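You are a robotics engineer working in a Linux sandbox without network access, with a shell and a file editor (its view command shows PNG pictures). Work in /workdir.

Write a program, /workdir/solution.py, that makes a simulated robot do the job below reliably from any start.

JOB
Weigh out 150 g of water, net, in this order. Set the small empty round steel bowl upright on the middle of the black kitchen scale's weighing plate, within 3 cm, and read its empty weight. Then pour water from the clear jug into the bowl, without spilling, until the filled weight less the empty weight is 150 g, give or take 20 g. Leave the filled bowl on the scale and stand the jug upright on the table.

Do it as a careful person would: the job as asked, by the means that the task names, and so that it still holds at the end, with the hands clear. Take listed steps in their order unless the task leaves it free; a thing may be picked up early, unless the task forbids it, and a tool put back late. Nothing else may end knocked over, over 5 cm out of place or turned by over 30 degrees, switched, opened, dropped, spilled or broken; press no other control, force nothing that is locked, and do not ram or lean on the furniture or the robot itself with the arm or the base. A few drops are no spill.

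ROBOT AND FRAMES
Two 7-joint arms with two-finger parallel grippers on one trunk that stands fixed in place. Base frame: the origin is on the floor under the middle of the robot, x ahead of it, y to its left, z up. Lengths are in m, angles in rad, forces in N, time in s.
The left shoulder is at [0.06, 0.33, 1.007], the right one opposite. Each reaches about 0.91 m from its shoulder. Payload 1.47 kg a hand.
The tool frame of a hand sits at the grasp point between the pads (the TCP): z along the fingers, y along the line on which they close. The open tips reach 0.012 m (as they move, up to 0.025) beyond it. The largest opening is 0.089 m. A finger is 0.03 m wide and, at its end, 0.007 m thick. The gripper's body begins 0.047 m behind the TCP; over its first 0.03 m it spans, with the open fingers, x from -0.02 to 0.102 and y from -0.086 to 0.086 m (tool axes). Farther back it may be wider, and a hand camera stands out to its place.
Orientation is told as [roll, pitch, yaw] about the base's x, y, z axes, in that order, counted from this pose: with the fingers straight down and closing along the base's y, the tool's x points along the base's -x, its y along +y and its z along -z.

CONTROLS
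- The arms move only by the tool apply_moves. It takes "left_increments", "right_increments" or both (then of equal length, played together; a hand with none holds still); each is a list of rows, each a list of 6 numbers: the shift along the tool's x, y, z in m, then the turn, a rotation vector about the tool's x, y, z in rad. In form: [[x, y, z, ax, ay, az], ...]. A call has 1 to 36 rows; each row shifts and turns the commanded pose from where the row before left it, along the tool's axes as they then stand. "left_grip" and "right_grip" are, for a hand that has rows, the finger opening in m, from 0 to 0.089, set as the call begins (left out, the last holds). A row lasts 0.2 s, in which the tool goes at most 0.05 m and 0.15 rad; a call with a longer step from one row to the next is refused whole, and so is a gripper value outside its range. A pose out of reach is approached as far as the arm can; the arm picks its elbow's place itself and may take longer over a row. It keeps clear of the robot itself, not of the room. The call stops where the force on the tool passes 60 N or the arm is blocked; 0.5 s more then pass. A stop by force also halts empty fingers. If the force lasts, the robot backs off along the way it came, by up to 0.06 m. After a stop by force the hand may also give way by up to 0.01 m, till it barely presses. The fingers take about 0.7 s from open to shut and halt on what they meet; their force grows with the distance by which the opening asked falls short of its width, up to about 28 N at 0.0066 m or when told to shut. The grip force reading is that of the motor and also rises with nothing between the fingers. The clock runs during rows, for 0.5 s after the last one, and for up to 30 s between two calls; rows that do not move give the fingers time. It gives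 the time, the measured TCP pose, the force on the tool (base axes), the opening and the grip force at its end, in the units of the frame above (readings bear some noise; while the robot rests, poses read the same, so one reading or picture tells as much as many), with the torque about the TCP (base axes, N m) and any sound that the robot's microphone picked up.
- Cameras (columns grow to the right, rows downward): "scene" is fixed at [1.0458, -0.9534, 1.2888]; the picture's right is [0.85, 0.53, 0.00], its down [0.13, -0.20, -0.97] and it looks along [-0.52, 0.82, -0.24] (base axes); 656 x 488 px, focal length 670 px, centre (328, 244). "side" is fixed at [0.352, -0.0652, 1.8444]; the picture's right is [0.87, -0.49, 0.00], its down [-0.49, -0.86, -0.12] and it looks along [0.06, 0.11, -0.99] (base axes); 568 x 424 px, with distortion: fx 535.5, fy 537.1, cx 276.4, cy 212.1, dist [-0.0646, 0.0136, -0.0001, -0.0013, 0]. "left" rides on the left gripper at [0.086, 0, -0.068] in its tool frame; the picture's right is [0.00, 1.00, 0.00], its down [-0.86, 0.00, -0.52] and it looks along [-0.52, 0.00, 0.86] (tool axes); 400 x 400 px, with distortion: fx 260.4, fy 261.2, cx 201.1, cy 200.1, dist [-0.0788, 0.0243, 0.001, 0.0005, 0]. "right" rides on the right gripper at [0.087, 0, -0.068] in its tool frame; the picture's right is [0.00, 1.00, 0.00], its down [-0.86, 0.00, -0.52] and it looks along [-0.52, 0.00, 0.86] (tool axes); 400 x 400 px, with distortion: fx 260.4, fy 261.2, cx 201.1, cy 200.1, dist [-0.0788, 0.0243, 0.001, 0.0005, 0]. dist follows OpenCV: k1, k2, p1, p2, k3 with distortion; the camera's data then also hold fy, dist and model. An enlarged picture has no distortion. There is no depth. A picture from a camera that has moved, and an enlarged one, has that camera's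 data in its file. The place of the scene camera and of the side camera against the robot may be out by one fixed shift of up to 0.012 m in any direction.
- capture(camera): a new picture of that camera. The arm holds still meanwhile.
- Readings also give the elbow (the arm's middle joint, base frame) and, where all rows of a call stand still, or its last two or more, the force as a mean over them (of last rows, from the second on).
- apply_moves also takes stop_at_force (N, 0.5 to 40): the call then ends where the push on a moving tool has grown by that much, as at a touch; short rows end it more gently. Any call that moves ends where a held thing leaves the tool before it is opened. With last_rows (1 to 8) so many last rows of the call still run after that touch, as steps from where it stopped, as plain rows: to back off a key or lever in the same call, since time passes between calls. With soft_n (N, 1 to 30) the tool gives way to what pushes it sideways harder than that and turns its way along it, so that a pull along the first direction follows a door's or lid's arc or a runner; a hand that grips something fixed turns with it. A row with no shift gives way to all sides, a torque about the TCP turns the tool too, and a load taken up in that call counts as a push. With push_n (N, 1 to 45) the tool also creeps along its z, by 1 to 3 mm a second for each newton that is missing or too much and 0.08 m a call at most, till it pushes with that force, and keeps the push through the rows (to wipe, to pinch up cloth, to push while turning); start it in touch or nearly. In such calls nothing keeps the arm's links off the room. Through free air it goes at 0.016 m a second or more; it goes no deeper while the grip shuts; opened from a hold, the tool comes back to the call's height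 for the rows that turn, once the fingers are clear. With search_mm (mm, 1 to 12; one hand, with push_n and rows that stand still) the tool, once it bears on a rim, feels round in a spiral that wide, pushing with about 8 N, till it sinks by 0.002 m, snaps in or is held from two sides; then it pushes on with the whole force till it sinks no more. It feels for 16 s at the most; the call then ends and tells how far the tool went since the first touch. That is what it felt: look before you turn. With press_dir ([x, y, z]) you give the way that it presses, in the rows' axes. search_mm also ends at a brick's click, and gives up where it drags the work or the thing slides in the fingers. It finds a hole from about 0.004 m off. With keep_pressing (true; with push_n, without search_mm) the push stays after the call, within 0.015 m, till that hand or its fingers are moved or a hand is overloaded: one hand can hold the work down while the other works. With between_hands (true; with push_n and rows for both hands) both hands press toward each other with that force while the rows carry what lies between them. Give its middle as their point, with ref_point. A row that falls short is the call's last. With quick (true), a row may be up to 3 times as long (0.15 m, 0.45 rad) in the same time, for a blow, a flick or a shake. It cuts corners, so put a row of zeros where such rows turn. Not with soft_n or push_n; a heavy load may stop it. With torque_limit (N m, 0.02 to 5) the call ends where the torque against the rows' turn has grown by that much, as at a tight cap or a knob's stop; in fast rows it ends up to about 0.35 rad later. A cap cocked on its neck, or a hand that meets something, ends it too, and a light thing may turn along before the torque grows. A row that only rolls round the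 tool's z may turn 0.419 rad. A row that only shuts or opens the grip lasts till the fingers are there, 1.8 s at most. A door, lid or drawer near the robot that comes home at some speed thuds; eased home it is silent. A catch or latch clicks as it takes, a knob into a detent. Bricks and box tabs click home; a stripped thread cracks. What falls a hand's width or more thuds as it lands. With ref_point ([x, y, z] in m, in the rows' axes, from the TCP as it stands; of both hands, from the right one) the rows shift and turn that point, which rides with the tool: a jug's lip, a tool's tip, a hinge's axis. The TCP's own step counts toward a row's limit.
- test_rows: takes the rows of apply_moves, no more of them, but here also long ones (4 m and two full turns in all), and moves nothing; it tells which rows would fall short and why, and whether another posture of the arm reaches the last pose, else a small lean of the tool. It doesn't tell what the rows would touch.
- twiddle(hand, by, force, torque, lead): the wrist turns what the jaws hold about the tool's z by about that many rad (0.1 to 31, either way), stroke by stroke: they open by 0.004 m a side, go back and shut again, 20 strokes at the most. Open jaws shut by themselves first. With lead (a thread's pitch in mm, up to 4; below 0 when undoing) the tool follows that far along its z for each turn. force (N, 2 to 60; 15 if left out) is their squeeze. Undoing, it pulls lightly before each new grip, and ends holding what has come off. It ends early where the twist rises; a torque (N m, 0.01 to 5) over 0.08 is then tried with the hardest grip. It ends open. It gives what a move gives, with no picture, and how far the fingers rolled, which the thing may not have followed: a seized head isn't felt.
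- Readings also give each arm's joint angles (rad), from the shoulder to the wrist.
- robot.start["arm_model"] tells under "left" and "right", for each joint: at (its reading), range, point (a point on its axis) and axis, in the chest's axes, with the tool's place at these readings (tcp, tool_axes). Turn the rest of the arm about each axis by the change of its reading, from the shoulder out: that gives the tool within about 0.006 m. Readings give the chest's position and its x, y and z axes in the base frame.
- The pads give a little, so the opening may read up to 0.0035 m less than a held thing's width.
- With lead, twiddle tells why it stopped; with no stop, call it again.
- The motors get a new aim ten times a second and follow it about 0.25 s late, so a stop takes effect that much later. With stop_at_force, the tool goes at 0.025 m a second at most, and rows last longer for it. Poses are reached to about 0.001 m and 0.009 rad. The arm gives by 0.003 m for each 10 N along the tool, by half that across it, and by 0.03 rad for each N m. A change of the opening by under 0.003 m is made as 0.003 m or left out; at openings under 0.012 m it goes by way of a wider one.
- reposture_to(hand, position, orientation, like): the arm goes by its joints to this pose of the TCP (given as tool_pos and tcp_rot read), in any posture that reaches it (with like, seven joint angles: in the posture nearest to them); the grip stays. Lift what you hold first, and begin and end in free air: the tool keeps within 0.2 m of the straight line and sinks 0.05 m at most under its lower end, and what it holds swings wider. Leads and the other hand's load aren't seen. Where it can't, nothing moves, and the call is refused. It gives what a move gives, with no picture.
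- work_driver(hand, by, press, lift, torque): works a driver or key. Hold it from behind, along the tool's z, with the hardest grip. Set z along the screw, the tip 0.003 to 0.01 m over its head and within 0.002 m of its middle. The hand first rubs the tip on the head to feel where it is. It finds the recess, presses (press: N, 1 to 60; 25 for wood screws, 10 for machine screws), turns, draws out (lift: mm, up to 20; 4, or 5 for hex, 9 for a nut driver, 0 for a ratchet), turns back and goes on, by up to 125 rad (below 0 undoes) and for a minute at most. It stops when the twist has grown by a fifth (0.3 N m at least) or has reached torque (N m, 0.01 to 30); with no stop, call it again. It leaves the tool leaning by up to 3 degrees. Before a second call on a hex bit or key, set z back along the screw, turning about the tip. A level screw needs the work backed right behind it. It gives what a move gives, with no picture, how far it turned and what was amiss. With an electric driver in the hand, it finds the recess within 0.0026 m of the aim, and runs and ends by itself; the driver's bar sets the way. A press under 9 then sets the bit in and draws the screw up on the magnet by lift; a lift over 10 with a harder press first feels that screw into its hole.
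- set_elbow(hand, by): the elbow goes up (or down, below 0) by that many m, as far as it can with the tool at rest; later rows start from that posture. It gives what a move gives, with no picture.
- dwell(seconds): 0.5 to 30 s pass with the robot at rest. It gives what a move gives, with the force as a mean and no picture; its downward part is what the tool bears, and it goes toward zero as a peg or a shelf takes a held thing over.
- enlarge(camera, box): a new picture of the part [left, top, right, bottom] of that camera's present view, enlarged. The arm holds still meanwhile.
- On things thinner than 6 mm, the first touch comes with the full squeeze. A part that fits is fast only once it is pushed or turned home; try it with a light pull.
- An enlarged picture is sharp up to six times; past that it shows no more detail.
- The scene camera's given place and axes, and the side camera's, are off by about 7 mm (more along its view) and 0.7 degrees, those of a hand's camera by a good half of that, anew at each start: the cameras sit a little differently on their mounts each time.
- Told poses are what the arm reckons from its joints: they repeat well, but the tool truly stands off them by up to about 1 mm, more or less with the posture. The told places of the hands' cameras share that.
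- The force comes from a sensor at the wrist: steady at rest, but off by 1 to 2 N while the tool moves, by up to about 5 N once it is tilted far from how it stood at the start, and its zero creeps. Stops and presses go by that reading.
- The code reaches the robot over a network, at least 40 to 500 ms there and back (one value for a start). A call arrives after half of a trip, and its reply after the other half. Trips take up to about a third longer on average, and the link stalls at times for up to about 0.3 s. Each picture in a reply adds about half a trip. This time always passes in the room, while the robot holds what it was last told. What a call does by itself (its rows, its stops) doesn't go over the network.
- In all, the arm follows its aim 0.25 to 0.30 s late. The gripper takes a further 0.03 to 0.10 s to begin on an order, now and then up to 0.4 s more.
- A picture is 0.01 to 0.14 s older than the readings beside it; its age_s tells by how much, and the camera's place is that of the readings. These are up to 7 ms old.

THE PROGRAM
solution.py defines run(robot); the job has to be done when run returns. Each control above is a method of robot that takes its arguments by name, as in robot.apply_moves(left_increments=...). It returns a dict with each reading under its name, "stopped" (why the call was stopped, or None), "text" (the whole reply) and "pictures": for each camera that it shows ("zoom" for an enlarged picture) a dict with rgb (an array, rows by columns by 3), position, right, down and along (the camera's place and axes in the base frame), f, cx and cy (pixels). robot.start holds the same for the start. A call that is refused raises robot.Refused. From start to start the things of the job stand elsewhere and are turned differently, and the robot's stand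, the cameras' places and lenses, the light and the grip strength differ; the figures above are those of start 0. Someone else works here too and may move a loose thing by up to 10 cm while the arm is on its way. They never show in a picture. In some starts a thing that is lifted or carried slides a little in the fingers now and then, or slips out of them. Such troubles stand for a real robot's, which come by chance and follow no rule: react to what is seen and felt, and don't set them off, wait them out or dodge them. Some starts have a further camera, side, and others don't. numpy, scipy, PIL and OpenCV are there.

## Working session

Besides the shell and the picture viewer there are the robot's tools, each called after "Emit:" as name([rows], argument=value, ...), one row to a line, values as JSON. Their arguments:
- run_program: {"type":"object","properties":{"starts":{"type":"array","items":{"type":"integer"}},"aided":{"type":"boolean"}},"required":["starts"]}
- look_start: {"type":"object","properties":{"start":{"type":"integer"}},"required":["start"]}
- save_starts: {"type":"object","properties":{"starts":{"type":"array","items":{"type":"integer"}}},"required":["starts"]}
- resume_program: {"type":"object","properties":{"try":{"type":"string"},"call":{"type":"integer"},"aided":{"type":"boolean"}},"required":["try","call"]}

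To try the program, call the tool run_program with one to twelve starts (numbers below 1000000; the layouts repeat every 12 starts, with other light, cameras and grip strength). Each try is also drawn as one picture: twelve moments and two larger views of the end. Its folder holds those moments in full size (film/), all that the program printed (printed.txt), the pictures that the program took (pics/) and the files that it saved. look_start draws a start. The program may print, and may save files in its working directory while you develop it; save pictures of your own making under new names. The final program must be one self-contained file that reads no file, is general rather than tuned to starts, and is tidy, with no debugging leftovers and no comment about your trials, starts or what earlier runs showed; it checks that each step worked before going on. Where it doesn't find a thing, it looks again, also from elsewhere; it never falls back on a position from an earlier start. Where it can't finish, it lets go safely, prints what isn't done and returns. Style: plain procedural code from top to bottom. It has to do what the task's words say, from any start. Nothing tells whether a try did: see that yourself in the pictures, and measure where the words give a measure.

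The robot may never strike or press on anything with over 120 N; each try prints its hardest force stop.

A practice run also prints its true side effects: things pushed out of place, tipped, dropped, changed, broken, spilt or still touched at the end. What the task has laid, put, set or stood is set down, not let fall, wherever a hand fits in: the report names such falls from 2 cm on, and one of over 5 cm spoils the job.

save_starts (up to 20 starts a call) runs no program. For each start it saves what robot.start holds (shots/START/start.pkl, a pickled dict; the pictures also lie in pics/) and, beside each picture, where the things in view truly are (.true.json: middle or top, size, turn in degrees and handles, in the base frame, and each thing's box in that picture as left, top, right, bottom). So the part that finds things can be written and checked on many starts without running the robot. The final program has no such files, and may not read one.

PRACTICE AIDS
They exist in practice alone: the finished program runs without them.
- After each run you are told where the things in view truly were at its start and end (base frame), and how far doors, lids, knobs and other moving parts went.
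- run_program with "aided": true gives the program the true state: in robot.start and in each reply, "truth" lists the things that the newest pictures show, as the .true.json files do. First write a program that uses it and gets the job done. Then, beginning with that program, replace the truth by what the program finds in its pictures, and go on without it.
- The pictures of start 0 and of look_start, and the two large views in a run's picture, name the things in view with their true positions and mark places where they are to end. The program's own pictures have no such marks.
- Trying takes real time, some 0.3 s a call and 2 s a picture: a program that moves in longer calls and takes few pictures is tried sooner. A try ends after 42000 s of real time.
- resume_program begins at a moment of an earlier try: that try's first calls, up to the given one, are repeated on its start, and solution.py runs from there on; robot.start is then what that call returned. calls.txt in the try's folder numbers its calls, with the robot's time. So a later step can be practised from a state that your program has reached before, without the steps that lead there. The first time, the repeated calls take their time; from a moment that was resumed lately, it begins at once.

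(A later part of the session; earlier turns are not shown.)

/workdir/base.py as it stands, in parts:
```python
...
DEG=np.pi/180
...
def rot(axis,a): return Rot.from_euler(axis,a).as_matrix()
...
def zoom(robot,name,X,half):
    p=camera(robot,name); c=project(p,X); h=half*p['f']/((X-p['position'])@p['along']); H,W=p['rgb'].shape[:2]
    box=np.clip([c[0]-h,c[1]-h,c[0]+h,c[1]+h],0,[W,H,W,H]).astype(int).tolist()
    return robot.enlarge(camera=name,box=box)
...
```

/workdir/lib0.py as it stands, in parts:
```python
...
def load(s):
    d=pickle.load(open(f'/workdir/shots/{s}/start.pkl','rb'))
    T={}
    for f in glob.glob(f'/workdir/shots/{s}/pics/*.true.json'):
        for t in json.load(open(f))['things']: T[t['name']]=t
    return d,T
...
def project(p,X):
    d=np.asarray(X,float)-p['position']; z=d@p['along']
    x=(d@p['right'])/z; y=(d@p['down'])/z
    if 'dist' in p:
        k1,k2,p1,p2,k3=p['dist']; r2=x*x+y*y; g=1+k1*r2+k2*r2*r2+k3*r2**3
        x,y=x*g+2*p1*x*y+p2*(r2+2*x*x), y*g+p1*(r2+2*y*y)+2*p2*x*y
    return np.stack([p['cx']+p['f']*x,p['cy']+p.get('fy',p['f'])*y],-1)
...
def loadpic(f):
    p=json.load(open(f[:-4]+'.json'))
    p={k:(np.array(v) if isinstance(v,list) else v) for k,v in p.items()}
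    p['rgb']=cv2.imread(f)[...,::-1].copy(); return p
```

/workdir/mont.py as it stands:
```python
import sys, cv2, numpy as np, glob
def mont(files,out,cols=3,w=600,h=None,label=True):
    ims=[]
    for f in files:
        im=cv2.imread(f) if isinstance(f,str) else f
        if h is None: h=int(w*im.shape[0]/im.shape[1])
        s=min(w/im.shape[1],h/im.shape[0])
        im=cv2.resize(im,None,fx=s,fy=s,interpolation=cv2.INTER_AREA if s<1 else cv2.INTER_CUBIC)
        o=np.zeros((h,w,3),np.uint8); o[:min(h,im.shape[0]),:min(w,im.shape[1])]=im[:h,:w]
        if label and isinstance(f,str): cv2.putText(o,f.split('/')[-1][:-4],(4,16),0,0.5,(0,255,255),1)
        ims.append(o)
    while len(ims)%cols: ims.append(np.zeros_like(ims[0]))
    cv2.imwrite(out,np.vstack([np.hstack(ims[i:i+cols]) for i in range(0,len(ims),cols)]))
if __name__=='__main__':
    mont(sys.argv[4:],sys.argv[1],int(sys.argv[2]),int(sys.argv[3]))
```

Emit:
run_program(starts=[17,0,11], aided=true)

```text
start 17: the program ran to its end; ended at 85 s after 43 calls; force stops 0; side effects: none; picture: runs/012_start17/film.png
truly, at the start (base frame, m): steel bowl middle [0.541, -0.253, 0.859], turned 85.0 degrees; portion scale pan top [0.679, 0.041, 0.837], turned -3.0 degrees; drinking water jug middle [0.469, -0.031, 0.891], turned -134.0 degrees
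truly, at the end (base frame, m): steel bowl middle [0.541, -0.253, 0.859], turned 85.0 degrees; portion scale pan top [0.679, 0.041, 0.837], turned -3.0 degrees; drinking water jug middle [0.478, 0.021, 0.891], turned -175.0 degrees; portion scale middle [0.678, 0.023, 0.828], turned -3.0 degrees; portion scale tare button middle [0.728, -0.066, 0.838], slid to -0.0 (shut 0.0, open 0.002)
truly, parts that move: portion scale tare button slides from 0 (shut) to 2 (open) mm: -0 at the start, -0 to -0 on the way, -0 at the end
.6, -0.3, -0.3, 2.6, 1.9, 1.2, -2.5] elb [0.05, 0.36, 1.3]  
  >> 0.12 51.0 [-13, 2, 70] [-93, 0, 80] 2 0.0115 22.5 -4.3 [ 0.02 -0.12 -0.44] 
 l 53.2 err 0.7 0.1 F [-0.2, 0.2, -3.9] T [0.1, 0.46, -0.04] gap 0.0115 q [0.6, -0.3, -0.3, 2.6, 1.8, 1.2, -2.4] elb [0.03, 0.37, 1.3]  
  >> 0.15 53.2 [-13, 2, 70] [-93, 0, 80] 2 0.0115 22.9 -3.9 [-0.04 -0.16 -0.44] 
 l 55.5 err 0.5 0.2 F [-0.1, 0.0, -3.8] T [0.13, 0.46, -0.03] gap 0.0115 q [0.6, -0.3, -0.3, 2.6, 1.9, 1.2, -2.5] elb [0.05, 0.36, 1.3]  
  >> 0.12 55.5 [-13, 2, 70] [-93, 0, 80] 2 0.0115 23.3 -3.8 [-0.03 -0.19 -0.44] 
 l 57.8 err 0.3 0.2 F [-0.2, 0.2, -4.3] T [0.07, 0.45, -0.04] gap 0.0115 q [0.6, -0.3, -0.3, 2.6, 1.8, 1.2, -2.4] elb [0.03, 0.37, 1.3]  
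  >> 0.15 57.8 [-12, 2, 70] [-93, 0, 80] 2 0.0115 23.4 -4.3 [-0.04 -0.13 -0.44] 
 l 60.4 err 0.5 0.3 F [-0.1, -0.1, -4.0] T [0.1, 0.45, -0.04] gap 0.0113 q [0.6, -0.2, -0.3, 2.6, 1.9, 1.3, -2.5] elb [0.07, 0.34, 1.3]  
  >> 0.09 60.4 [-13, 2, 70] [-93, 2, 82] 3 0.0113 22.8 -4.0 [-0.04 -0.15 -0.44] 
 l 63.6 err 0.5 0.6 F [-0.3, -0.1, -4.0] T [0.11, 0.32, -0.01] gap 0.0113 q [0.6, -0.2, -0.3, 2.6, 1.8, 1.3, -2.1] elb [0.06, 0.35, 1.3]  
  >> 20 63.6 [-12, 1, 71] [-93, 3, 82] 22 0.0113 22.8 -4.0 [ 0.04 -0.14 -0.3 ] 
 l 66.9 err 0.8 0.4 F [-0.2, 0.4, -4.0] T [0.13, 0.17, -0.05] gap 0.0113 q [0.6, -0.2, -0.3, 2.5, 1.8, 1.3, -1.7] elb [0.07, 0.34, 1.3]  
  >> 40 66.9 [-12, 2, 72] [-93, 3, 82] 42 0.0113 22.6 -4.0 [ 0.06 -0.15 -0.15] 
 l 70.2 err 0.9 0.2 F [0.0, 0.3, -4.1] T [0.11, 0.33, -0.07] gap 0.0113 q [0.6, -0.2, -0.3, 2.6, 1.8, 1.3, -2.1] elb [0.06, 0.35, 1.3]  
  >> 20 70.2 [-12, 2, 72] [-93, 3, 82] 22 0.0113 23.0 -4.1 [-0.02 -0.17 -0.31] 
 l 73.4 err 0.4 0.2 F [-0.9, 0.4, -3.9] T [0.12, 0.45, 0.06] gap 0.0108 q [0.6, -0.2, -0.3, 2.7, 1.9, 1.3, -2.5] elb [0.07, 0.34, 1.3]  
  >> 0 73.4 [-13, 2, 71] [-92, 3, 81] 3 0.0108 23.1 -3.9 [ 0.06 -0.17 -0.43] 
 l 78.3 err 1.4 0.9 F [-1.1, -0.4, -0.1] T [0.23, 0.04, 0.0] gap 0.0113 q [0.5, 0.1, -0.3, 2.6, 1.9, 1.5, -2.8] elb [0.15, 0.29, 1.29]  
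  >> down 78.3 [-12, 2, 71] [-92, 3, 81] 2 0.0113 22.9 -0.1 [-0.   -0.23 -0.01] 
 l 79.9 err F [-0.5, -0.1, 0.6] T [0.08, 0.0, 0.02] gap 0.0317 q [0.5, 0.1, -0.3, 2.6, 1.9, 1.5, -2.8] elb [0.15, 0.3, 1.29]  
 l 82.0 err 1.7 1.1 F [-0.7, 0.0, 0.8] T [0.1, 0.0, 0.03] gap 0.0317 q [0.5, 0.1, -0.4, 2.7, 1.8, 1.5, -2.8] elb [0.15, 0.31, 1.29]  
 l 84.7 err 1.4 0.2 F [-0.4, -0.4, 0.9] T [0.11, 0.0, 0.0] gap 0.0317 q [0.5, -0.4, -0.3, 2.7, 1.7, 1.3, -2.3] elb [0.01, 0.37, 1.3]

start 0: the program crashed; ended at 31 s after 16 calls; force stops 0; side effects: none; picture: runs/012_start0/film.png
truly, at the start (base frame, m): steel bowl middle [0.562, -0.163, 0.864], turned -88.0 degrees; portion scale pan top [0.582, 0.127, 0.842], turned 5.0 degrees; drinking water jug middle [0.375, 0.116, 0.896], turned -13.0 degrees; portion scale middle [0.583, 0.109, 0.833], turned 5.0 degrees
truly, at the end (base frame, m): steel bowl middle [0.562, -0.163, 0.864], turned -88.0 degrees; portion scale pan top [0.582, 0.127, 0.842], turned 5.0 degrees; drinking water jug middle [0.385, 0.078, 0.896], turned -166.0 degrees; portion scale middle [0.583, 0.109, 0.833], turned 5.0 degrees; portion scale tare button middle [0.646, 0.029, 0.843], slid to -0.0 (shut 0.0, open 0.002)
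truly, parts that move: portion scale tare button slides from 0 (shut) to 2 (open) mm: -0 at the start, -0 to -0 on the way, -0 at the end
6, 0.1, -0.1, 2.0, 0.0, 1.2, 0.3] elb [0.12, 0.29, 1.3]  
 l 13.9 err F [-0.1, 0.0, 0.1] T [0.0, -0.01, 0.01] gap 0.0301 q [0.6, 0.1, -0.1, 2.0, 0.0, 1.2, 0.3] elb [0.12, 0.29, 1.3]  
 l 15.9 err 1.5 0.3 d 0.437 F [1.7, 0.2, 0.4] T [0.01, -0.04, -0.04] gap 0.0301 q [0.6, 0.0, -0.1, 2.1, 0.0, 1.2, 0.3] elb [0.11, 0.3, 1.3]  
 l 16.9 err F [1.3, -0.8, 2.8] T [-0.02, 0.39, 0.08] gap 0.0211 q [0.6, 0.0, -0.1, 2.1, 0.1, 1.2, 0.3] elb [0.11, 0.3, 1.3]  
  >> shut 16.9 [-13, 0, 70] [-93, -1, 78] 0 0.0211 28.1 2.8 [-0.12 -0.38 -0.07] 
 l 18.9 err 0.9 0.1 d 0.444 F [0.0, -0.1, -5.3] T [-0.06, -0.36, 0.0] gap 0.0211 q [0.6, -0.0, -0.1, 2.0, 0.0, 1.2, 0.3] elb [0.1, 0.31, 1.3]  
  >> lift 18.9 [-13, 0, 70] [-93, 0, 79] 0 0.0211 28.0 -5.3 [ 0.02  0.36 -0.  ] 
 l 25.4 err 1.6 0.5 d 0.345 F [0.1, 0.3, -5.1] T [-0.12, 0.29, -0.02] gap 0.0211 q [0.9, -0.4, -0.1, 2.4, -0.2, 1.0, -1.9] elb [0.03, 0.38, 1.3]  
  >> moved 25.4 [-13, 0, 71] [-93, 0, 78] 0 0.0211 27.8 -5.1 [0.05 0.31 0.01] 
 l 27.3 err 1.6 0.3 d 0.337 F [-1.0, -0.7, -1.3] T [0.11, 0.27, 0.04] gap 0.0211 q [0.9, -0.3, -0.1, 2.5, -0.2, 1.0, -1.9] elb [0.03, 0.37, 1.3]  
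 l 28.5 err F [-0.1, -0.2, 0.0] T [0.02, -0.02, 0.02] gap 0.0499 q [0.9, -0.3, -0.1, 2.5, -0.2, 1.0, -1.9] elb [0.04, 0.37, 1.3]  
 l 30.5 err 0.7 0.0 d 0.428 F [0.1, 0.0, -0.1] T [0.0, 0.03, 0.0] gap 0.0499 q [1.0, -0.4, -0.0, 2.1, -0.1, 1.4, -2.0] elb [0.02, 0.39, 1.3]  
jug [0.3971287  0.08102402 0.824     ] 13.999999999999995 stage [0.39740567 0.08200075 0.824     ]
<frozen runpy>:88: UserWarning: Gimbal lock detected. Setting third angle to zero since it is not possible to uniquely determine all angles.
Traceback (most recent call last):
  File "solution.py", line 123, in run
    r=note(robot.reposture_to(hand='left',position=A[0].tolist(),orientation=Rot.from_matrix(A[1]@DOWN).as_euler('xyz').tolist(),like=[q1,-.3,0,2.5,2.,1.4,-2.8]))
           ~~~~~~~~~~~~~~~~~~^^^^^^^^^^^^^^^^^^^^^^^^^^^^^^^^^^^^^^^^^^^^^^^^^^^^^^^^^^^^^^^^^^^^^^^^^^^^^^^^^^^^^^^^^^^^^^^^^^^^^^^^^^^^^^^^^^^^^^^^^^^^^^^^^^^^
Refused: it found no way there; nothing moved

start 11: the program ran to its end; ended at 97 s after 44 calls; force stops 0; side effects: none; picture: runs/012_start11/film.png
truly, at the start (base frame, m): steel bowl middle [0.649, -0.062, 0.863], turned -119.0 degrees; portion scale pan top [0.643, 0.272, 0.84], turned 6.0 degrees; drinking water jug middle [0.475, 0.151, 0.895], turned 101.0 degrees; portion scale middle [0.645, 0.254, 0.831], turned 6.0 degrees
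truly, at the end (base frame, m): steel bowl middle [0.649, -0.062, 0.863], turned -119.0 degrees; portion scale pan top [0.643, 0.272, 0.84], turned 6.0 degrees; drinking water jug middle [0.463, 0.177, 0.895], turned -153.0 degrees; portion scale middle [0.645, 0.254, 0.831], turned 6.0 degrees; portion scale tare button middle [0.709, 0.175, 0.841], slid to -0.0 (shut 0.0, open 0.002)
truly, parts that move: portion scale tare button slides from 0 (shut) to 2 (open) mm: -0 at the start, -0 to -0 on the way, -0 at the end
-2.4] elb [-0.08, 0.4, 1.26]  
  >> 0.12 63.5 [-14, 0, 71] [-94, 0, 81] 2 0.0112 27.8 -6.1 [ 0.04  0.11 -0.44] 
 l 65.8 err 0.7 0.1 F [-1.9, 3.7, -6.0] T [-0.29, 0.33, 0.0] gap 0.0112 q [0.3, -0.8, -0.3, 2.9, 1.7, 1.0, -2.3] elb [-0.1, 0.4, 1.25]  
  >> 0.15 65.8 [-13, 0, 70] [-94, 1, 80] 2 0.0112 28.0 -6.0 [-0.    0.11 -0.43] 
 l 68.0 err 0.2 0.1 F [-1.7, 3.8, -5.8] T [-0.27, 0.35, -0.02] gap 0.0112 q [0.4, -0.7, -0.4, 2.9, 1.8, 1.0, -2.4] elb [-0.08, 0.4, 1.26]  
  >> 0.12 68.0 [-14, 0, 71] [-93, 0, 81] 2 0.0112 27.6 -5.8 [-0.02  0.08 -0.43] 
 l 70.1 err 0.6 0.1 F [-1.8, 3.9, -6.0] T [-0.29, 0.34, -0.03] gap 0.0112 q [0.3, -0.8, -0.3, 2.9, 1.7, 1.0, -2.3] elb [-0.1, 0.4, 1.25]  
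  >> 0.15 70.1 [-14, 0, 70] [-93, 0, 80] 2 0.0112 28.0 -6.0 [-0.03  0.1  -0.43] 
 l 72.7 err 0.6 0.5 F [-1.8, 3.7, -5.9] T [-0.29, 0.35, 0.0] gap 0.0112 q [0.4, -0.6, -0.4, 3.0, 1.8, 1.1, -2.5] elb [-0.05, 0.39, 1.28]  
  >> 0.09 72.7 [-14, 0, 70] [-93, 1, 81] 2 0.0112 27.9 -5.9 [ 0.    0.1  -0.44] 
 l 76.0 err 0.5 0.4 F [-1.6, 3.8, -5.9] T [-0.22, 0.24, -0.04] gap 0.0112 q [0.4, -0.6, -0.4, 2.9, 1.8, 1.1, -2.1] elb [-0.06, 0.4, 1.27]  
  >> 20 76.0 [-14, 0, 71] [-93, 0, 81] 21 0.0112 27.7 -5.9 [-0.07  0.07 -0.31] 
 l 79.3 err 1.1 0.3 F [-2.0, 3.7, -6.0] T [-0.17, 0.09, 0.01] gap 0.0112 q [0.4, -0.6, -0.4, 2.8, 1.7, 1.1, -1.6] elb [-0.04, 0.4, 1.28]  
  >> 40 79.3 [-13, 0, 71] [-93, 0, 81] 42 0.0112 28.1 -6.0 [-0.06  0.09 -0.16] 
 l 82.6 err 0.9 0.1 F [-1.8, 3.9, -5.8] T [-0.21, 0.25, -0.02] gap 0.0112 q [0.4, -0.6, -0.4, 2.9, 1.8, 1.1, -2.1] elb [-0.06, 0.4, 1.27]  
  >> 20 82.6 [-13, 0, 71] [-93, 1, 81] 22 0.0112 28.3 -5.8 [-0.04  0.06 -0.32] 
 l 85.8 err 0.8 0.1 F [-1.8, 4.0, -5.7] T [-0.26, 0.37, -0.02] gap 0.0112 q [0.4, -0.6, -0.4, 3.0, 1.8, 1.1, -2.5] elb [-0.05, 0.39, 1.28]  
  >> 0 85.8 [-13, 0, 70] [-94, 0, 80] 2 0.0112 28.1 -5.7 [-0.02  0.06 -0.45] 
 l 90.9 err 0.9 0.6 F [-1.7, 3.1, -3.0] T [-0.12, 0.04, -0.08] gap 0.0112 q [0.4, -0.1, -0.5, 2.9, 1.9, 1.4, -2.9] elb [0.08, 0.35, 1.3]  
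  >> down 90.9 [-12, 0, 72] [-93, 1, 80] 0 0.0112 27.4 -3.0 [-0.08  0.09 -0.09] 
 l 91.9 err F [-2.0, 3.7, -0.9] T [-0.11, -0.07, 0.02] gap 0.0316 q [0.4, -0.1, -0.5, 2.9, 1.9, 1.4, -2.9] elb [0.08, 0.35, 1.3]  
 l 94.0 err 0.8 0.1 F [-1.7, 3.6, -0.8] T [-0.08, -0.06, -0.01] gap 0.0316 q [0.3, -0.2, -0.6, 3.0, 1.6, 1.4, -2.8] elb [0.06, 0.36, 1.3]  
 l 96.7 err 0.4 0.1 F [-1.8, 3.6, -0.9] T [-0.11, -0.07, 0.0] gap 0.0316 q [0.1, -0.9, -0.4, 3.0, 1.5, 1.1, -2.2] elb [-0.14, 0.38, 1.23]
```

```bash
cd /workdir && grep '>>' runs/012_start17/printed.txt; grep '>>' runs/012_start11/printed.txt; ls runs/012_start17/pics; python3 mont.py v/a.png 3 520 $(ls runs/012_start17/pics/*zoom.png) runs/012_start11/film/*08*.png runs/012_start11/film/*10*.png; ls runs/012_start11/film; sed -n '/^jug/,/chest axes/p' runs/012_start11/printed.txt
```

```text
  >> shut 16.3 [-12, 0, 72] [-93, 0, 80] 0 0.0211 22.9 0.5 [0.03 0.24 0.02] 
  >> lift 18.4 [-12, 0, 73] [-93, 0, 80] 0 0.0211 22.8 -4.9 [0.05 0.32 0.01] 
  >> moved 21.1 [-14, 0, 66] [-95, 0, 79] 3 0.0211 23.4 -5.2 [-0.02  0.31  0.01] 
  >> shut 35.6 [-12, 1, 72] [-91, 0, 80] 0 0.0113 23.0 1.4 [-0.03 -0.14 -0.13] 
  >> 0.015 38.1 [-11, 1, 72] [-92, 0, 79] 0 0.0113 23.2 -4.3 [ 0.   -0.13 -0.46] 
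  >> 0.03 39.9 [-11, 2, 72] [-91, 0, 80] 0 0.0113 22.5 -3.8 [-0.04 -0.18 -0.46] 
  >> 0.06 42.2 [-11, 2, 72] [-92, 0, 80] 0 0.0115 23.3 -4.2 [-0.02 -0.14 -0.46] 
  >> 0.09 44.2 [-12, 1, 72] [-92, 0, 80] 1 0.0115 23.2 -4.1 [-0.01 -0.16 -0.45] 
  >> 0.12 46.5 [-11, 1, 71] [-92, 0, 80] 1 0.0115 22.7 -4.1 [ 0.01 -0.13 -0.47] 
  >> 0.15 48.7 [-12, 2, 71] [-92, 0, 80] 1 0.0115 23.6 -4.2 [-0.04 -0.12 -0.46] 
  >> 0.12 51.0 [-13, 2, 70] [-93, 0, 80] 2 0.0115 22.5 -4.3 [ 0.02 -0.12 -0.44] 
  >> 0.15 53.2 [-13, 2, 70] [-93, 0, 80] 2 0.0115 22.9 -3.9 [-0.04 -0.16 -0.44] 
  >> 0.12 55.5 [-13, 2, 70] [-93, 0, 80] 2 0.0115 23.3 -3.8 [-0.03 -0.19 -0.44] 
  >> 0.15 57.8 [-12, 2, 70] [-93, 0, 80] 2 0.0115 23.4 -4.3 [-0.04 -0.13 -0.44] 
  >> 0.09 60.4 [-13, 2, 70] [-93, 2, 82] 3 0.0113 22.8 -4.0 [-0.04 -0.15 -0.44] 
  >> 20 63.6 [-12, 1, 71] [-93, 3, 82] 22 0.0113 22.8 -4.0 [ 0.04 -0.14 -0.3 ] 
  >> 40 66.9 [-12, 2, 72] [-93, 3, 82] 42 0.0113 22.6 -4.0 [ 0.06 -0.15 -0.15] 
  >> 20 70.2 [-12, 2, 72] [-93, 3, 82] 22 0.0113 23.0 -4.1 [-0.02 -0.17 -0.31] 
  >> 0 73.4 [-13, 2, 71] [-92, 3, 81] 3 0.0108 23.1 -3.9 [ 0.06 -0.17 -0.43] 
  >> down 78.3 [-12, 2, 71] [-92, 3, 81] 2 0.0113 22.9 -0.1 [-0.   -0.23 -0.01] 
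  >> shut 20.6 [-13, 0, 73] [-93, 0, 80] 0 0.0211 28.2 0.0 [-0.07 -0.16  0.01] 
  >> lift 22.6 [-13, 1, 73] [-93, 1, 80] 0 0.0211 27.8 -5.3 [-0.04  0.29  0.01] 
  >> moved 33.5 [-14, 0, 70] [-94, 0, 80] 2 0.0211 28.1 -4.6 [0.06 0.35 0.  ] 
  >> shut 48.1 [-12, 0, 73] [-92, 0, 80] 0 0.0112 28.1 -0.9 [ 0.02  0.16 -0.1 ] 
  >> 0.015 50.5 [-14, -1, 70] [-94, 0, 81] 2 0.0112 27.6 -6.0 [-0.06  0.11 -0.45] 
  >> 0.03 52.4 [-13, 0, 70] [-94, 0, 80] 2 0.0112 27.9 -6.1 [-0.03  0.11 -0.44] 
  >> 0.06 54.7 [-13, -1, 71] [-94, 0, 80] 2 0.0112 27.5 -5.8 [-0.    0.08 -0.45] 
  >> 0.09 56.9 [-14, -1, 71] [-94, 0, 81] 2 0.0112 27.8 -6.1 [-0.04  0.12 -0.44] 
  >> 0.12 59.0 [-13, 0, 71] [-94, 0, 80] 2 0.0112 28.0 -6.0 [-0.04  0.1  -0.44] 
  >> 0.15 61.2 [-13, 0, 70] [-94, 1, 80] 2 0.0112 27.6 -5.8 [ 0.02  0.09 -0.44] 
  >> 0.12 63.5 [-14, 0, 71] [-94, 0, 81] 2 0.0112 27.8 -6.1 [ 0.04  0.11 -0.44] 
  >> 0.15 65.8 [-13, 0, 70] [-94, 1, 80] 2 0.0112 28.0 -6.0 [-0.    0.11 -0.43] 
  >> 0.12 68.0 [-14, 0, 71] [-93, 0, 81] 2 0.0112 27.6 -5.8 [-0.02  0.08 -0.43] 
  >> 0.15 70.1 [-14, 0, 70] [-93, 0, 80] 2 0.0112 28.0 -6.0 [-0.03  0.1  -0.43] 
  >> 0.09 72.7 [-14, 0, 70] [-93, 1, 81] 2 0.0112 27.9 -5.9 [ 0.    0.1  -0.44] 
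  >> 20 76.0 [-14, 0, 71] [-93, 0, 81] 21 0.0112 27.7 -5.9 [-0.07  0.07 -0.31] 
  >> 40 79.3 [-13, 0, 71] [-93, 0, 81] 42 0.0112 28.1 -6.0 [-0.06  0.09 -0.16] 
  >> 20 82.6 [-13, 0, 71] [-93, 1, 81] 22 0.0112 28.3 -5.8 [-0.04  0.06 -0.32] 
  >> 0 85.8 [-13, 0, 70] [-94, 0, 80] 2 0.0112 28.1 -5.7 [-0.02  0.06 -0.45] 
  >> down 90.9 [-12, 0, 72] [-93, 1, 80] 0 0.0112 27.4 -3.0 [-0.08  0.09 -0.09] 
000_left.json
000_left.png
000_right.json
000_right.png
000_scene.json
000_scene.png
000_side.json
000_side.png
004_scene.json
004_scene.png
018_scene.json
018_scene.png
019_scene.json
019_scene.png
024_zoom.json
024_zoom.png
026_zoom.json
026_zoom.png
027_zoom.json
027_zoom.png
028_scene.json
028_scene.png
049_zoom.json
049_zoom.png
00_0s.png
01_7s.png
02_14s.png
03_31s.png
04_39s.png
05_39s.png
06_49s.png
07_55s.png
08_68s.png
09_83s.png
10_91s.png
11_97s.png
jug [0.47413758 0.18267488 0.822     ] 27.0 stage [0.47523996 0.1828004  0.822     ]
<frozen runpy>:88: UserWarning: Gimbal lock detected. Setting third angle to zero since it is not possible to uniquely determine all angles.
clock: 41.6
left_tool_pos: [0.3681, 0.1861, 1.0785]
left_tcp_rot: [1.876, 1.567, -2.37]
left_ft_force: [-2.0, 3.4, -0.8]
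left_ft_torque: [-0.09, -0.06, 0.04]
left_finger_gap: 0.05
left_grasp_force: 0.1
left_joint angles: [0.143, -0.897, -0.375, 2.979, 1.527, 1.108, -2.157]
left_elbow: [-0.1341, 0.3769, 1.2278]
right_tool_pos: [0.3294, -0.3797, 1.2001]
right_tcp_rot: [0.002, 0.003, -1.049]
right_ft_force: [0.3, 0.1, -0.6]
right_ft_torque: [-0.01, 0.04, -0.01]
right_finger_gap: 0.0888
right_grasp_force: 0.0
right_joint angles: [0.59, -0.658, -0.412, 1.857, -0.257, 1.89, -1.92]
right_elbow: [-0.0459, -0.4262, 1.268]
chest position: [0.0, 0.0003, 1.0071]
chest axes: [[1.0, 0.0, 0.0], [0.0, 1.0, 0.0], [0.0, 0.0, 1.0]]
```

View /workdir/v/a.png

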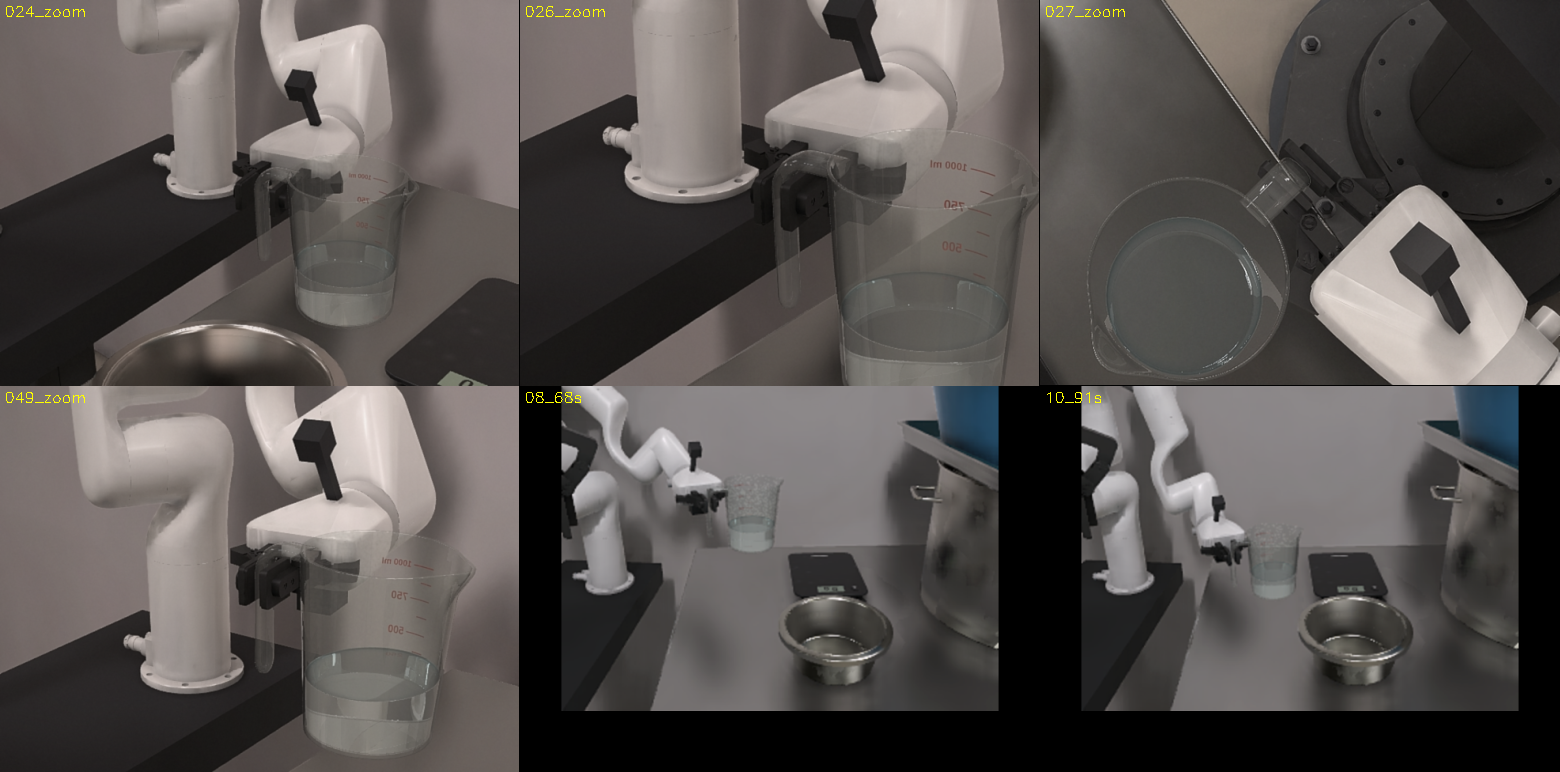

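View /workdir/v/a.png

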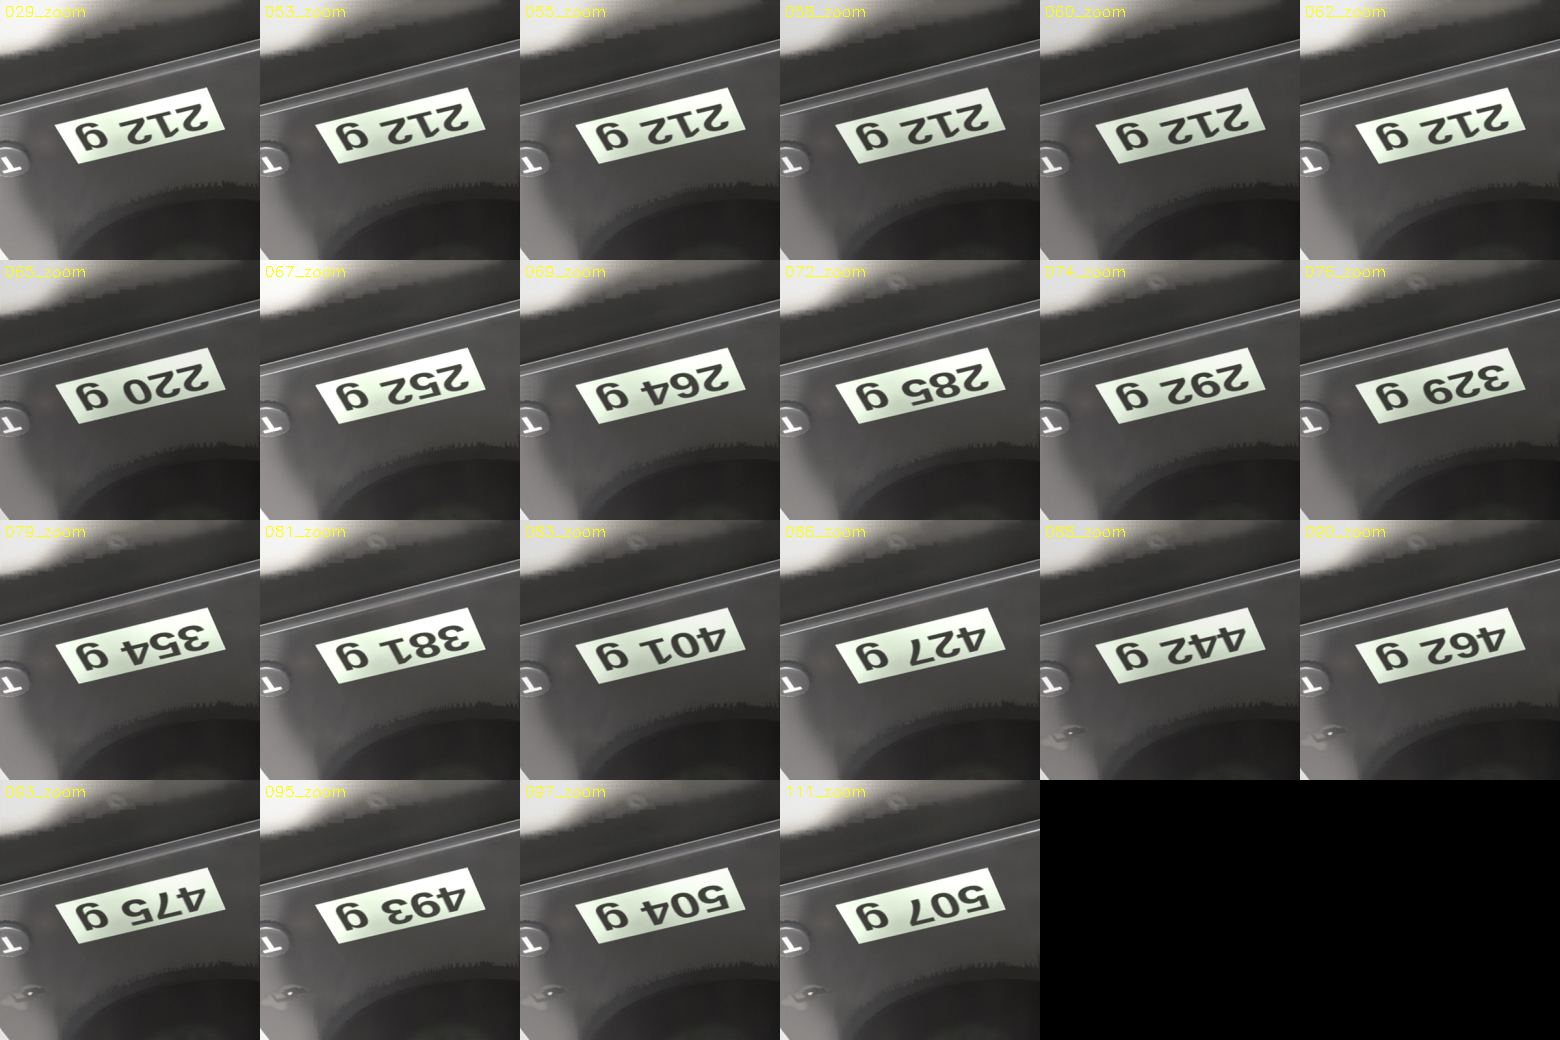

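```bash
cd /workdir && cat > lcd.py <<'EOF'
from lib0 import *; from base import rot,DEG,UP
from scipy import ndimage
from mont import mont
def flatten(p,centre,yaw,half,step):
    u,v=np.meshgrid(np.arange(-half[0],half[0],step),np.arange(half[1],-half[1],-step))
    X=centre+np.stack([u,v,0*u],-1)@rot('z',yaw).T
    uv=project(p,X).astype(np.float32)
    return cv2.remap(p['rgb'][...,1],uv,None,cv2.INTER_LINEAR)
def glyphs(flat):
    flat=cv2.GaussianBlur(flat,(0,0),1)
    paper=cv2.morphologyEx(flat,cv2.MORPH_CLOSE,np.ones((25,25),np.uint8)).astype(np.float32)
    ink=1-flat/np.maximum(paper,1)
    m=cv2.blur(paper,(220,80)); v,u=np.unravel_index(m.argmax(),m.shape)
    ink=ink[v-38:v+39,u-105:u+106]
    ink=ink/np.percentile(ink,97)
    lab,n=ndimage.label(ink>.55)
    boxes=sorted((b for b in ndimage.find_objects(lab) if b[0].stop-b[0].start>30),key=lambda b:b[1].start)
    return ink,[ink[b] for b in boxes]
if __name__=='__main__':
    fs=sorted(glob.glob('runs/008_start3/pics/*zoom.png'))
    vals=[212]*6+[220,252,264,285,292,329,354,381,401,427,442,462,475,493,504,507]
    d,T=load(3); pan=np.array(T['portion scale pan']['top']); yaw=T['portion scale pan']['yaw']*DEG
    disp=pan+rot('z',yaw)@[0,-.105,0]; ims=[]; G={}
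    for f,v in zip(fs,vals):
        fl=flatten(loadpic(f),disp,yaw,(.05,.035),.00025); ink,g=glyphs(fl); ims.append(cv2.cvtColor(fl,cv2.COLOR_GRAY2BGR))
        print(v,[x.shape for x in g])
        for c,x in zip(str(v)+'g',g): G.setdefault(c,[]).append(cv2.resize(x,(7,10),interpolation=cv2.INTER_AREA))
    mont(ims[5:17],'v/a.png',4,400)
    for r in range(10): print(' '.join(''.join('.+#'[int(np.clip(v*3,0,2))] for v in np.mean(G[c],0)[r]) for c in sorted(G)))
EOF
python3 lcd.py
```

```text
212 [(51, 35), (51, 37), (50, 39), (59, 40)]
212 [(51, 34), (51, 37), (50, 39), (59, 40)]
212 [(51, 34), (51, 37), (50, 39), (59, 40)]
212 [(51, 34), (51, 37), (50, 39), (59, 40)]
212 [(51, 34), (51, 37), (50, 39), (59, 40)]
212 [(51, 34), (50, 37), (50, 39), (60, 40)]
220 [(51, 34), (51, 39), (51, 38), (59, 40)]
252 [(51, 39), (51, 39), (50, 39), (59, 40)]
264 [(51, 34), (51, 39), (50, 43), (59, 40)]
285 [(51, 34), (52, 40), (51, 39), (59, 40)]
292 [(51, 34), (52, 39), (50, 39), (59, 40)]
329 [(52, 35), (51, 39), (51, 39), (59, 40)]
354 [(51, 35), (51, 39), (49, 43), (60, 40)]
381 [(52, 35), (52, 40), (50, 38), (59, 40)]
401 [(51, 36), (52, 39), (50, 38), (59, 40)]
427 [(51, 37), (51, 39), (50, 38), (59, 40)]
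442 [(50, 82), (50, 39), (60, 40)]
462 [(50, 36), (51, 39), (49, 39), (60, 40)]
475 [(50, 36), (50, 38), (50, 39), (60, 40)]
493 [(51, 37), (51, 39), (51, 40), (59, 40)]
504 [(51, 34), (51, 39), (49, 43), (60, 40)]
507 [(52, 35), (51, 38), (50, 38), (60, 40)]
.##+##. +###+.. ######+ ######+ ..+###. ##++++. .##+##+ +++++## +##+##+ +##+##. .###+##
+#...#+ #++#+.. ##..+#+ #+..+#+ .+#+##. ##..... +#+..+. ....+#+ ##..+#+ ##..+#+ ##+.+##
##...## ..+#+.. ....+## ....+#+ .+#+##. ##..... ##..... ....##. ##..+#+ ##...## ##...##
##...## ..+#+.. ....##+ ..++##. +#+.##. ######. ##+###. ...+#+. .##+##. ##...## ##...##
##...## ..+#+.. ...###. ..###+. ++..##. ##++### ###+##+ ...##.. .####+. +##+### ##...##
##...## ..+#+.. ..##+.. ...+##+ ++.+#+. .....## ##...## ..+#+.. +#+.+#+ .###+## ##+.+##
##...## ..+#+.. .##+... .....## ####### .....## ##...## ..##... ##...## .....## .###+##
+#+.+#+ ..+#+.. +#+.... #+..+## ######+ #+..+## +#+..## ..##... ##...## ++..+#+ .....##
.#####. ++###++ ###+##+ ######+ ....##. ######+ .##+##+ ..##... +##+##+ +#####. +#+.+##
..###+. ####### ####### +####+. ....##. .+###+. ..###+. .+#+... .+###+. .+###.. .+###+.
```

View /workdir/v/a.png

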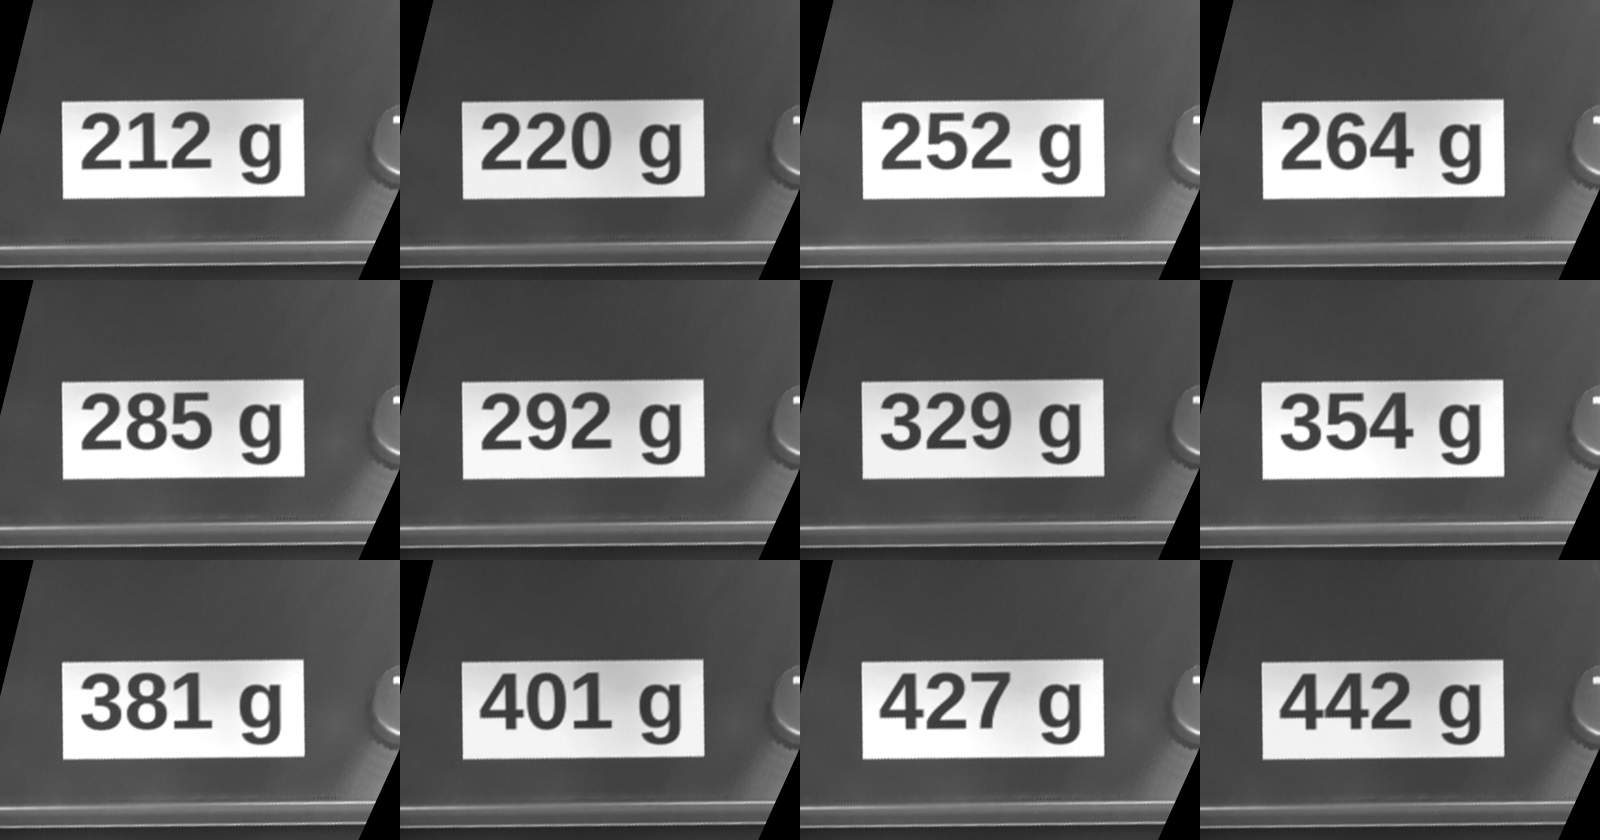

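```bash
cd /workdir && cat > mkfont.py <<'EOF'
from lcd import *
fs=sorted(glob.glob('runs/008_start3/pics/*zoom.png'))
vals=[212]*6+[220,252,264,285,292,329,354,381,401,427,442,462,475,493,504,507]
d,T=load(3); pan=np.array(T['portion scale pan']['top']); yaw=(T['portion scale pan']['yaw']+.6)*DEG
disp=pan+rot('z',yaw)@[0,-.105,0]; G={}
for f,v in zip(fs,vals):
    fl=flatten(loadpic(f),disp,yaw,(.05,.035),.00025)
    x,y,w,h=cv2.boundingRect(max(cv2.findContours((fl>150).astype(np.uint8),cv2.RETR_EXTERNAL,1)[0],key=cv2.contourArea))
    paper=cv2.morphologyEx(fl,cv2.MORPH_CLOSE,np.ones((25,25),np.uint8)).astype(np.float32)
    ink=np.clip((1-fl/paper)/.74,0,1)[y:y+h,x:x+w]
    for i,c in enumerate(str(v)): G.setdefault(c,[]).append(cv2.resize(ink[13:69,16+45*i:61+45*i],(9,11),interpolation=cv2.INTER_AREA))
    G.setdefault('g',[]).append(cv2.resize(ink[13:69,175:220],(9,11),interpolation=cv2.INTER_AREA))
print(w,h,np.nonzero(ink[:,10:150].max(1)>.5)[0][[0,-1]])
for r in range(11): print(' '.join(''.join('.+#'[int(np.clip(np.round(v*2),0,2))] for v in np.mean(G[c],0)[r]) for c in sorted(G)))
EOF
python3 mkfont.py
```

```text
243 98 [12 68]
..+####.. ...###... ..#####+. ..+####+. ....+##+. .+######. ..+####+. .#######+ ..+####+. ..#####.. .........
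.+##++##. .+####... .###++##. .###++##. ....###+. .+#+++++. .+##++##. .+++++##+ .##+++##. .###++##. .........
.##+..##. .++.##... .##...##+ .##...##+ ...+#+#+. .##+..... .##+..++. .....+##. .##+..##+ .##...##+ ..+++.+++
.##...##+ ....##... ......##. ......##. ..+#++#+. .##++++.. .##...... .....##+. .##+..##+ +##...##+ .+##+###+
.##...+#+ ....##... .....+##. ...++##+. ..##.+#+. .######+. +##+###+. ....+#+.. .+##+##+. .##+..##+ +##+..##+
.##...+#+ ....##... ....###.. ...+##++. .+#..+#+. .##+++##+ +###++##. ....##... ..#####+. .+##+###+ +##...+#+
.##...##+ ....##... ...###... .....+##+ +#+..+#+. ......+#+ +##...##+ ...+#+... .##+..##+ ..+##++#+ +##...+#+
.##...##+ ....##... ..##+.... ......+#+ +######## ......+#+ .##...+#+ ...##+... +##...+#+ ......##+ +##...+#+
.+#+.+##. ....##... .##+..... +##...##+ ++++++##+ .##...##+ .##+..##+ ...##.... +##...+#+ .+#+.+##. +##+..##+
.+#####+. .++####++ +#######+ .+##+###. .....+#+. .+######. .+##+###. ..+##.... .##+++##+ .+#####+. .+##+###+
..++##+.. .+######+ +#######+ ..+###+.. .....+++. ..+###+.. ..++##+.. ..+#+.... ..+####+. ..+###+.. ..+++++#+/workdir/mkfont.py:10: RuntimeWarning: invalid value encountered in divide
  ink=np.clip((1-fl/paper)/.74,0,1)[y:y+h,x:x+w]
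```

```bash
cd /workdir && python3 - <<'EOF'
from lib0 import *
from mont import mont
for s in list(range(14))+[1000,5002]:
    d,T=load(s); print(s,d['left_tool_pos'],d['left_tcp_rot'],d['left_elbow'],d['left_joint angles'][6],d['right_tool_pos'],d['right_joint angles'][6],np.round(d['pictures']['scene']['position'],2))
mont([f'shots/{s}/pics/000_{h}.png' for s in range(12) for h in('right','left')],'v/a.png',6,330)
mont([f'shots/{s}/pics/000_scene.png' for s in range(12)],'v/b.png',4,480)
EOF
```

```text
0 [0.3605, 0.1523, 1.181] [0.0, -0.002, 0.0] [0.0439, 0.399, 1.296] -2.452 [0.3408, -0.1931, 1.1722] -2.417 [ 1.05 -0.95  1.29]
1 [0.3741, 0.1163, 1.1992] [0.0, 0.0, 0.0] [0.0541, 0.3508, 1.304] -2.501 [0.3468, -0.1821, 1.1819] -2.443 [ 0.79 -0.7   1.29]
2 [0.3644, 0.1436, 1.1517] [0.0, -0.002, 0.002] [0.0409, 0.3993, 1.296] -2.447 [0.3455, -0.183, 1.2212] -2.435 [ 0.79 -0.65  1.26]
3 [0.4586, 0.0633, 1.2112] [0.0, -0.001, 0.0] [0.1441, 0.285, 1.289] -2.517 [0.305, -0.2457, 1.1687] -2.379 [ 0.84 -1.16  1.37]
4 [0.3363, 0.2006, 1.1318] [0.0, 0.0, -0.002] [0.026, 0.468, 1.269] -2.381 [0.3756, -0.1107, 1.2194] -2.501 [ 0.6  -0.66  1.31]
5 [0.3792, 0.0954, 1.1977] [-0.002, 0.002, 0.0] [0.0591, 0.3331, 1.3051] -2.505 [0.293, -0.2591, 1.2366] -2.367 [ 0.91 -0.74  1.2 ]
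6 [0.3597, 0.1545, 1.1485] [0.002, 0.0, 0.0] [0.0379, 0.4109, 1.2929] -2.44 [0.3676, -0.1347, 1.2103] -2.468 [ 1.29 -1.2   1.62]
7 [0.3655, 0.1411, 1.1604] [0.0, 0.0, -0.002] [0.04, 0.389, 1.2982] -2.47 [0.3341, -0.2045, 1.1899] -2.421 [ 0.77 -1.11  1.24]
8 [0.3589, 0.1564, 1.1939] [0.0, 0.0, 0.0] [0.0429, 0.396, 1.2971] -2.466 [0.3685, -0.1333, 1.1975] -2.464 [ 0.88 -0.97  1.46]
9 [0.3776, 0.1063, 1.1476] [-0.002, 0.002, 0.001] [0.0421, 0.3509, 1.3031] -2.506 [0.3239, -0.219, 1.2293] -2.412 [ 0.2  -0.85  1.16]
10 [0.3767, 0.1069, 1.1492] [-0.001, -0.002, 0.0] [0.0461, 0.358, 1.303] -2.482 [0.3321, -0.2075, 1.1573] -2.429 [ 0.49 -0.83  1.26]
11 [0.4014, 0.2298, 1.1691] [0.0, 0.001, -0.002] [0.0621, 0.442, 1.2829] -2.524 [0.3696, -0.1272, 1.1455] -2.45 [ 0.58 -0.71  1.34]
12 [0.3559, 0.1618, 1.1917] [-0.001, 0.0, 0.0] [0.039, 0.401, 1.295] -2.468 [0.3452, -0.1848, 1.1999] -2.391 [ 0.15 -0.77  1.24]
13 [0.3556, 0.1639, 1.1711] [0.0, 0.002, 0.0] [0.043, 0.4189, 1.2911] -2.423 [0.3396, -0.1965, 1.1352] -2.417 [ 1.06 -0.53  1.22]
1000 [0.3399, 0.1942, 1.1972] [0.0, 0.0, -0.002] [0.0229, 0.423, 1.287] -2.484 [0.3546, -0.1658, 1.2106] -2.405 [ 0.28 -0.68  1.26]
5002 [0.3633, 0.1458, 1.1831] [0.0, 0.0, 0.0] [0.0549, 0.402, 1.2959] -2.416 [0.3311, -0.2084, 1.1884] -2.379 [ 0.54 -0.84  1.19]
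```

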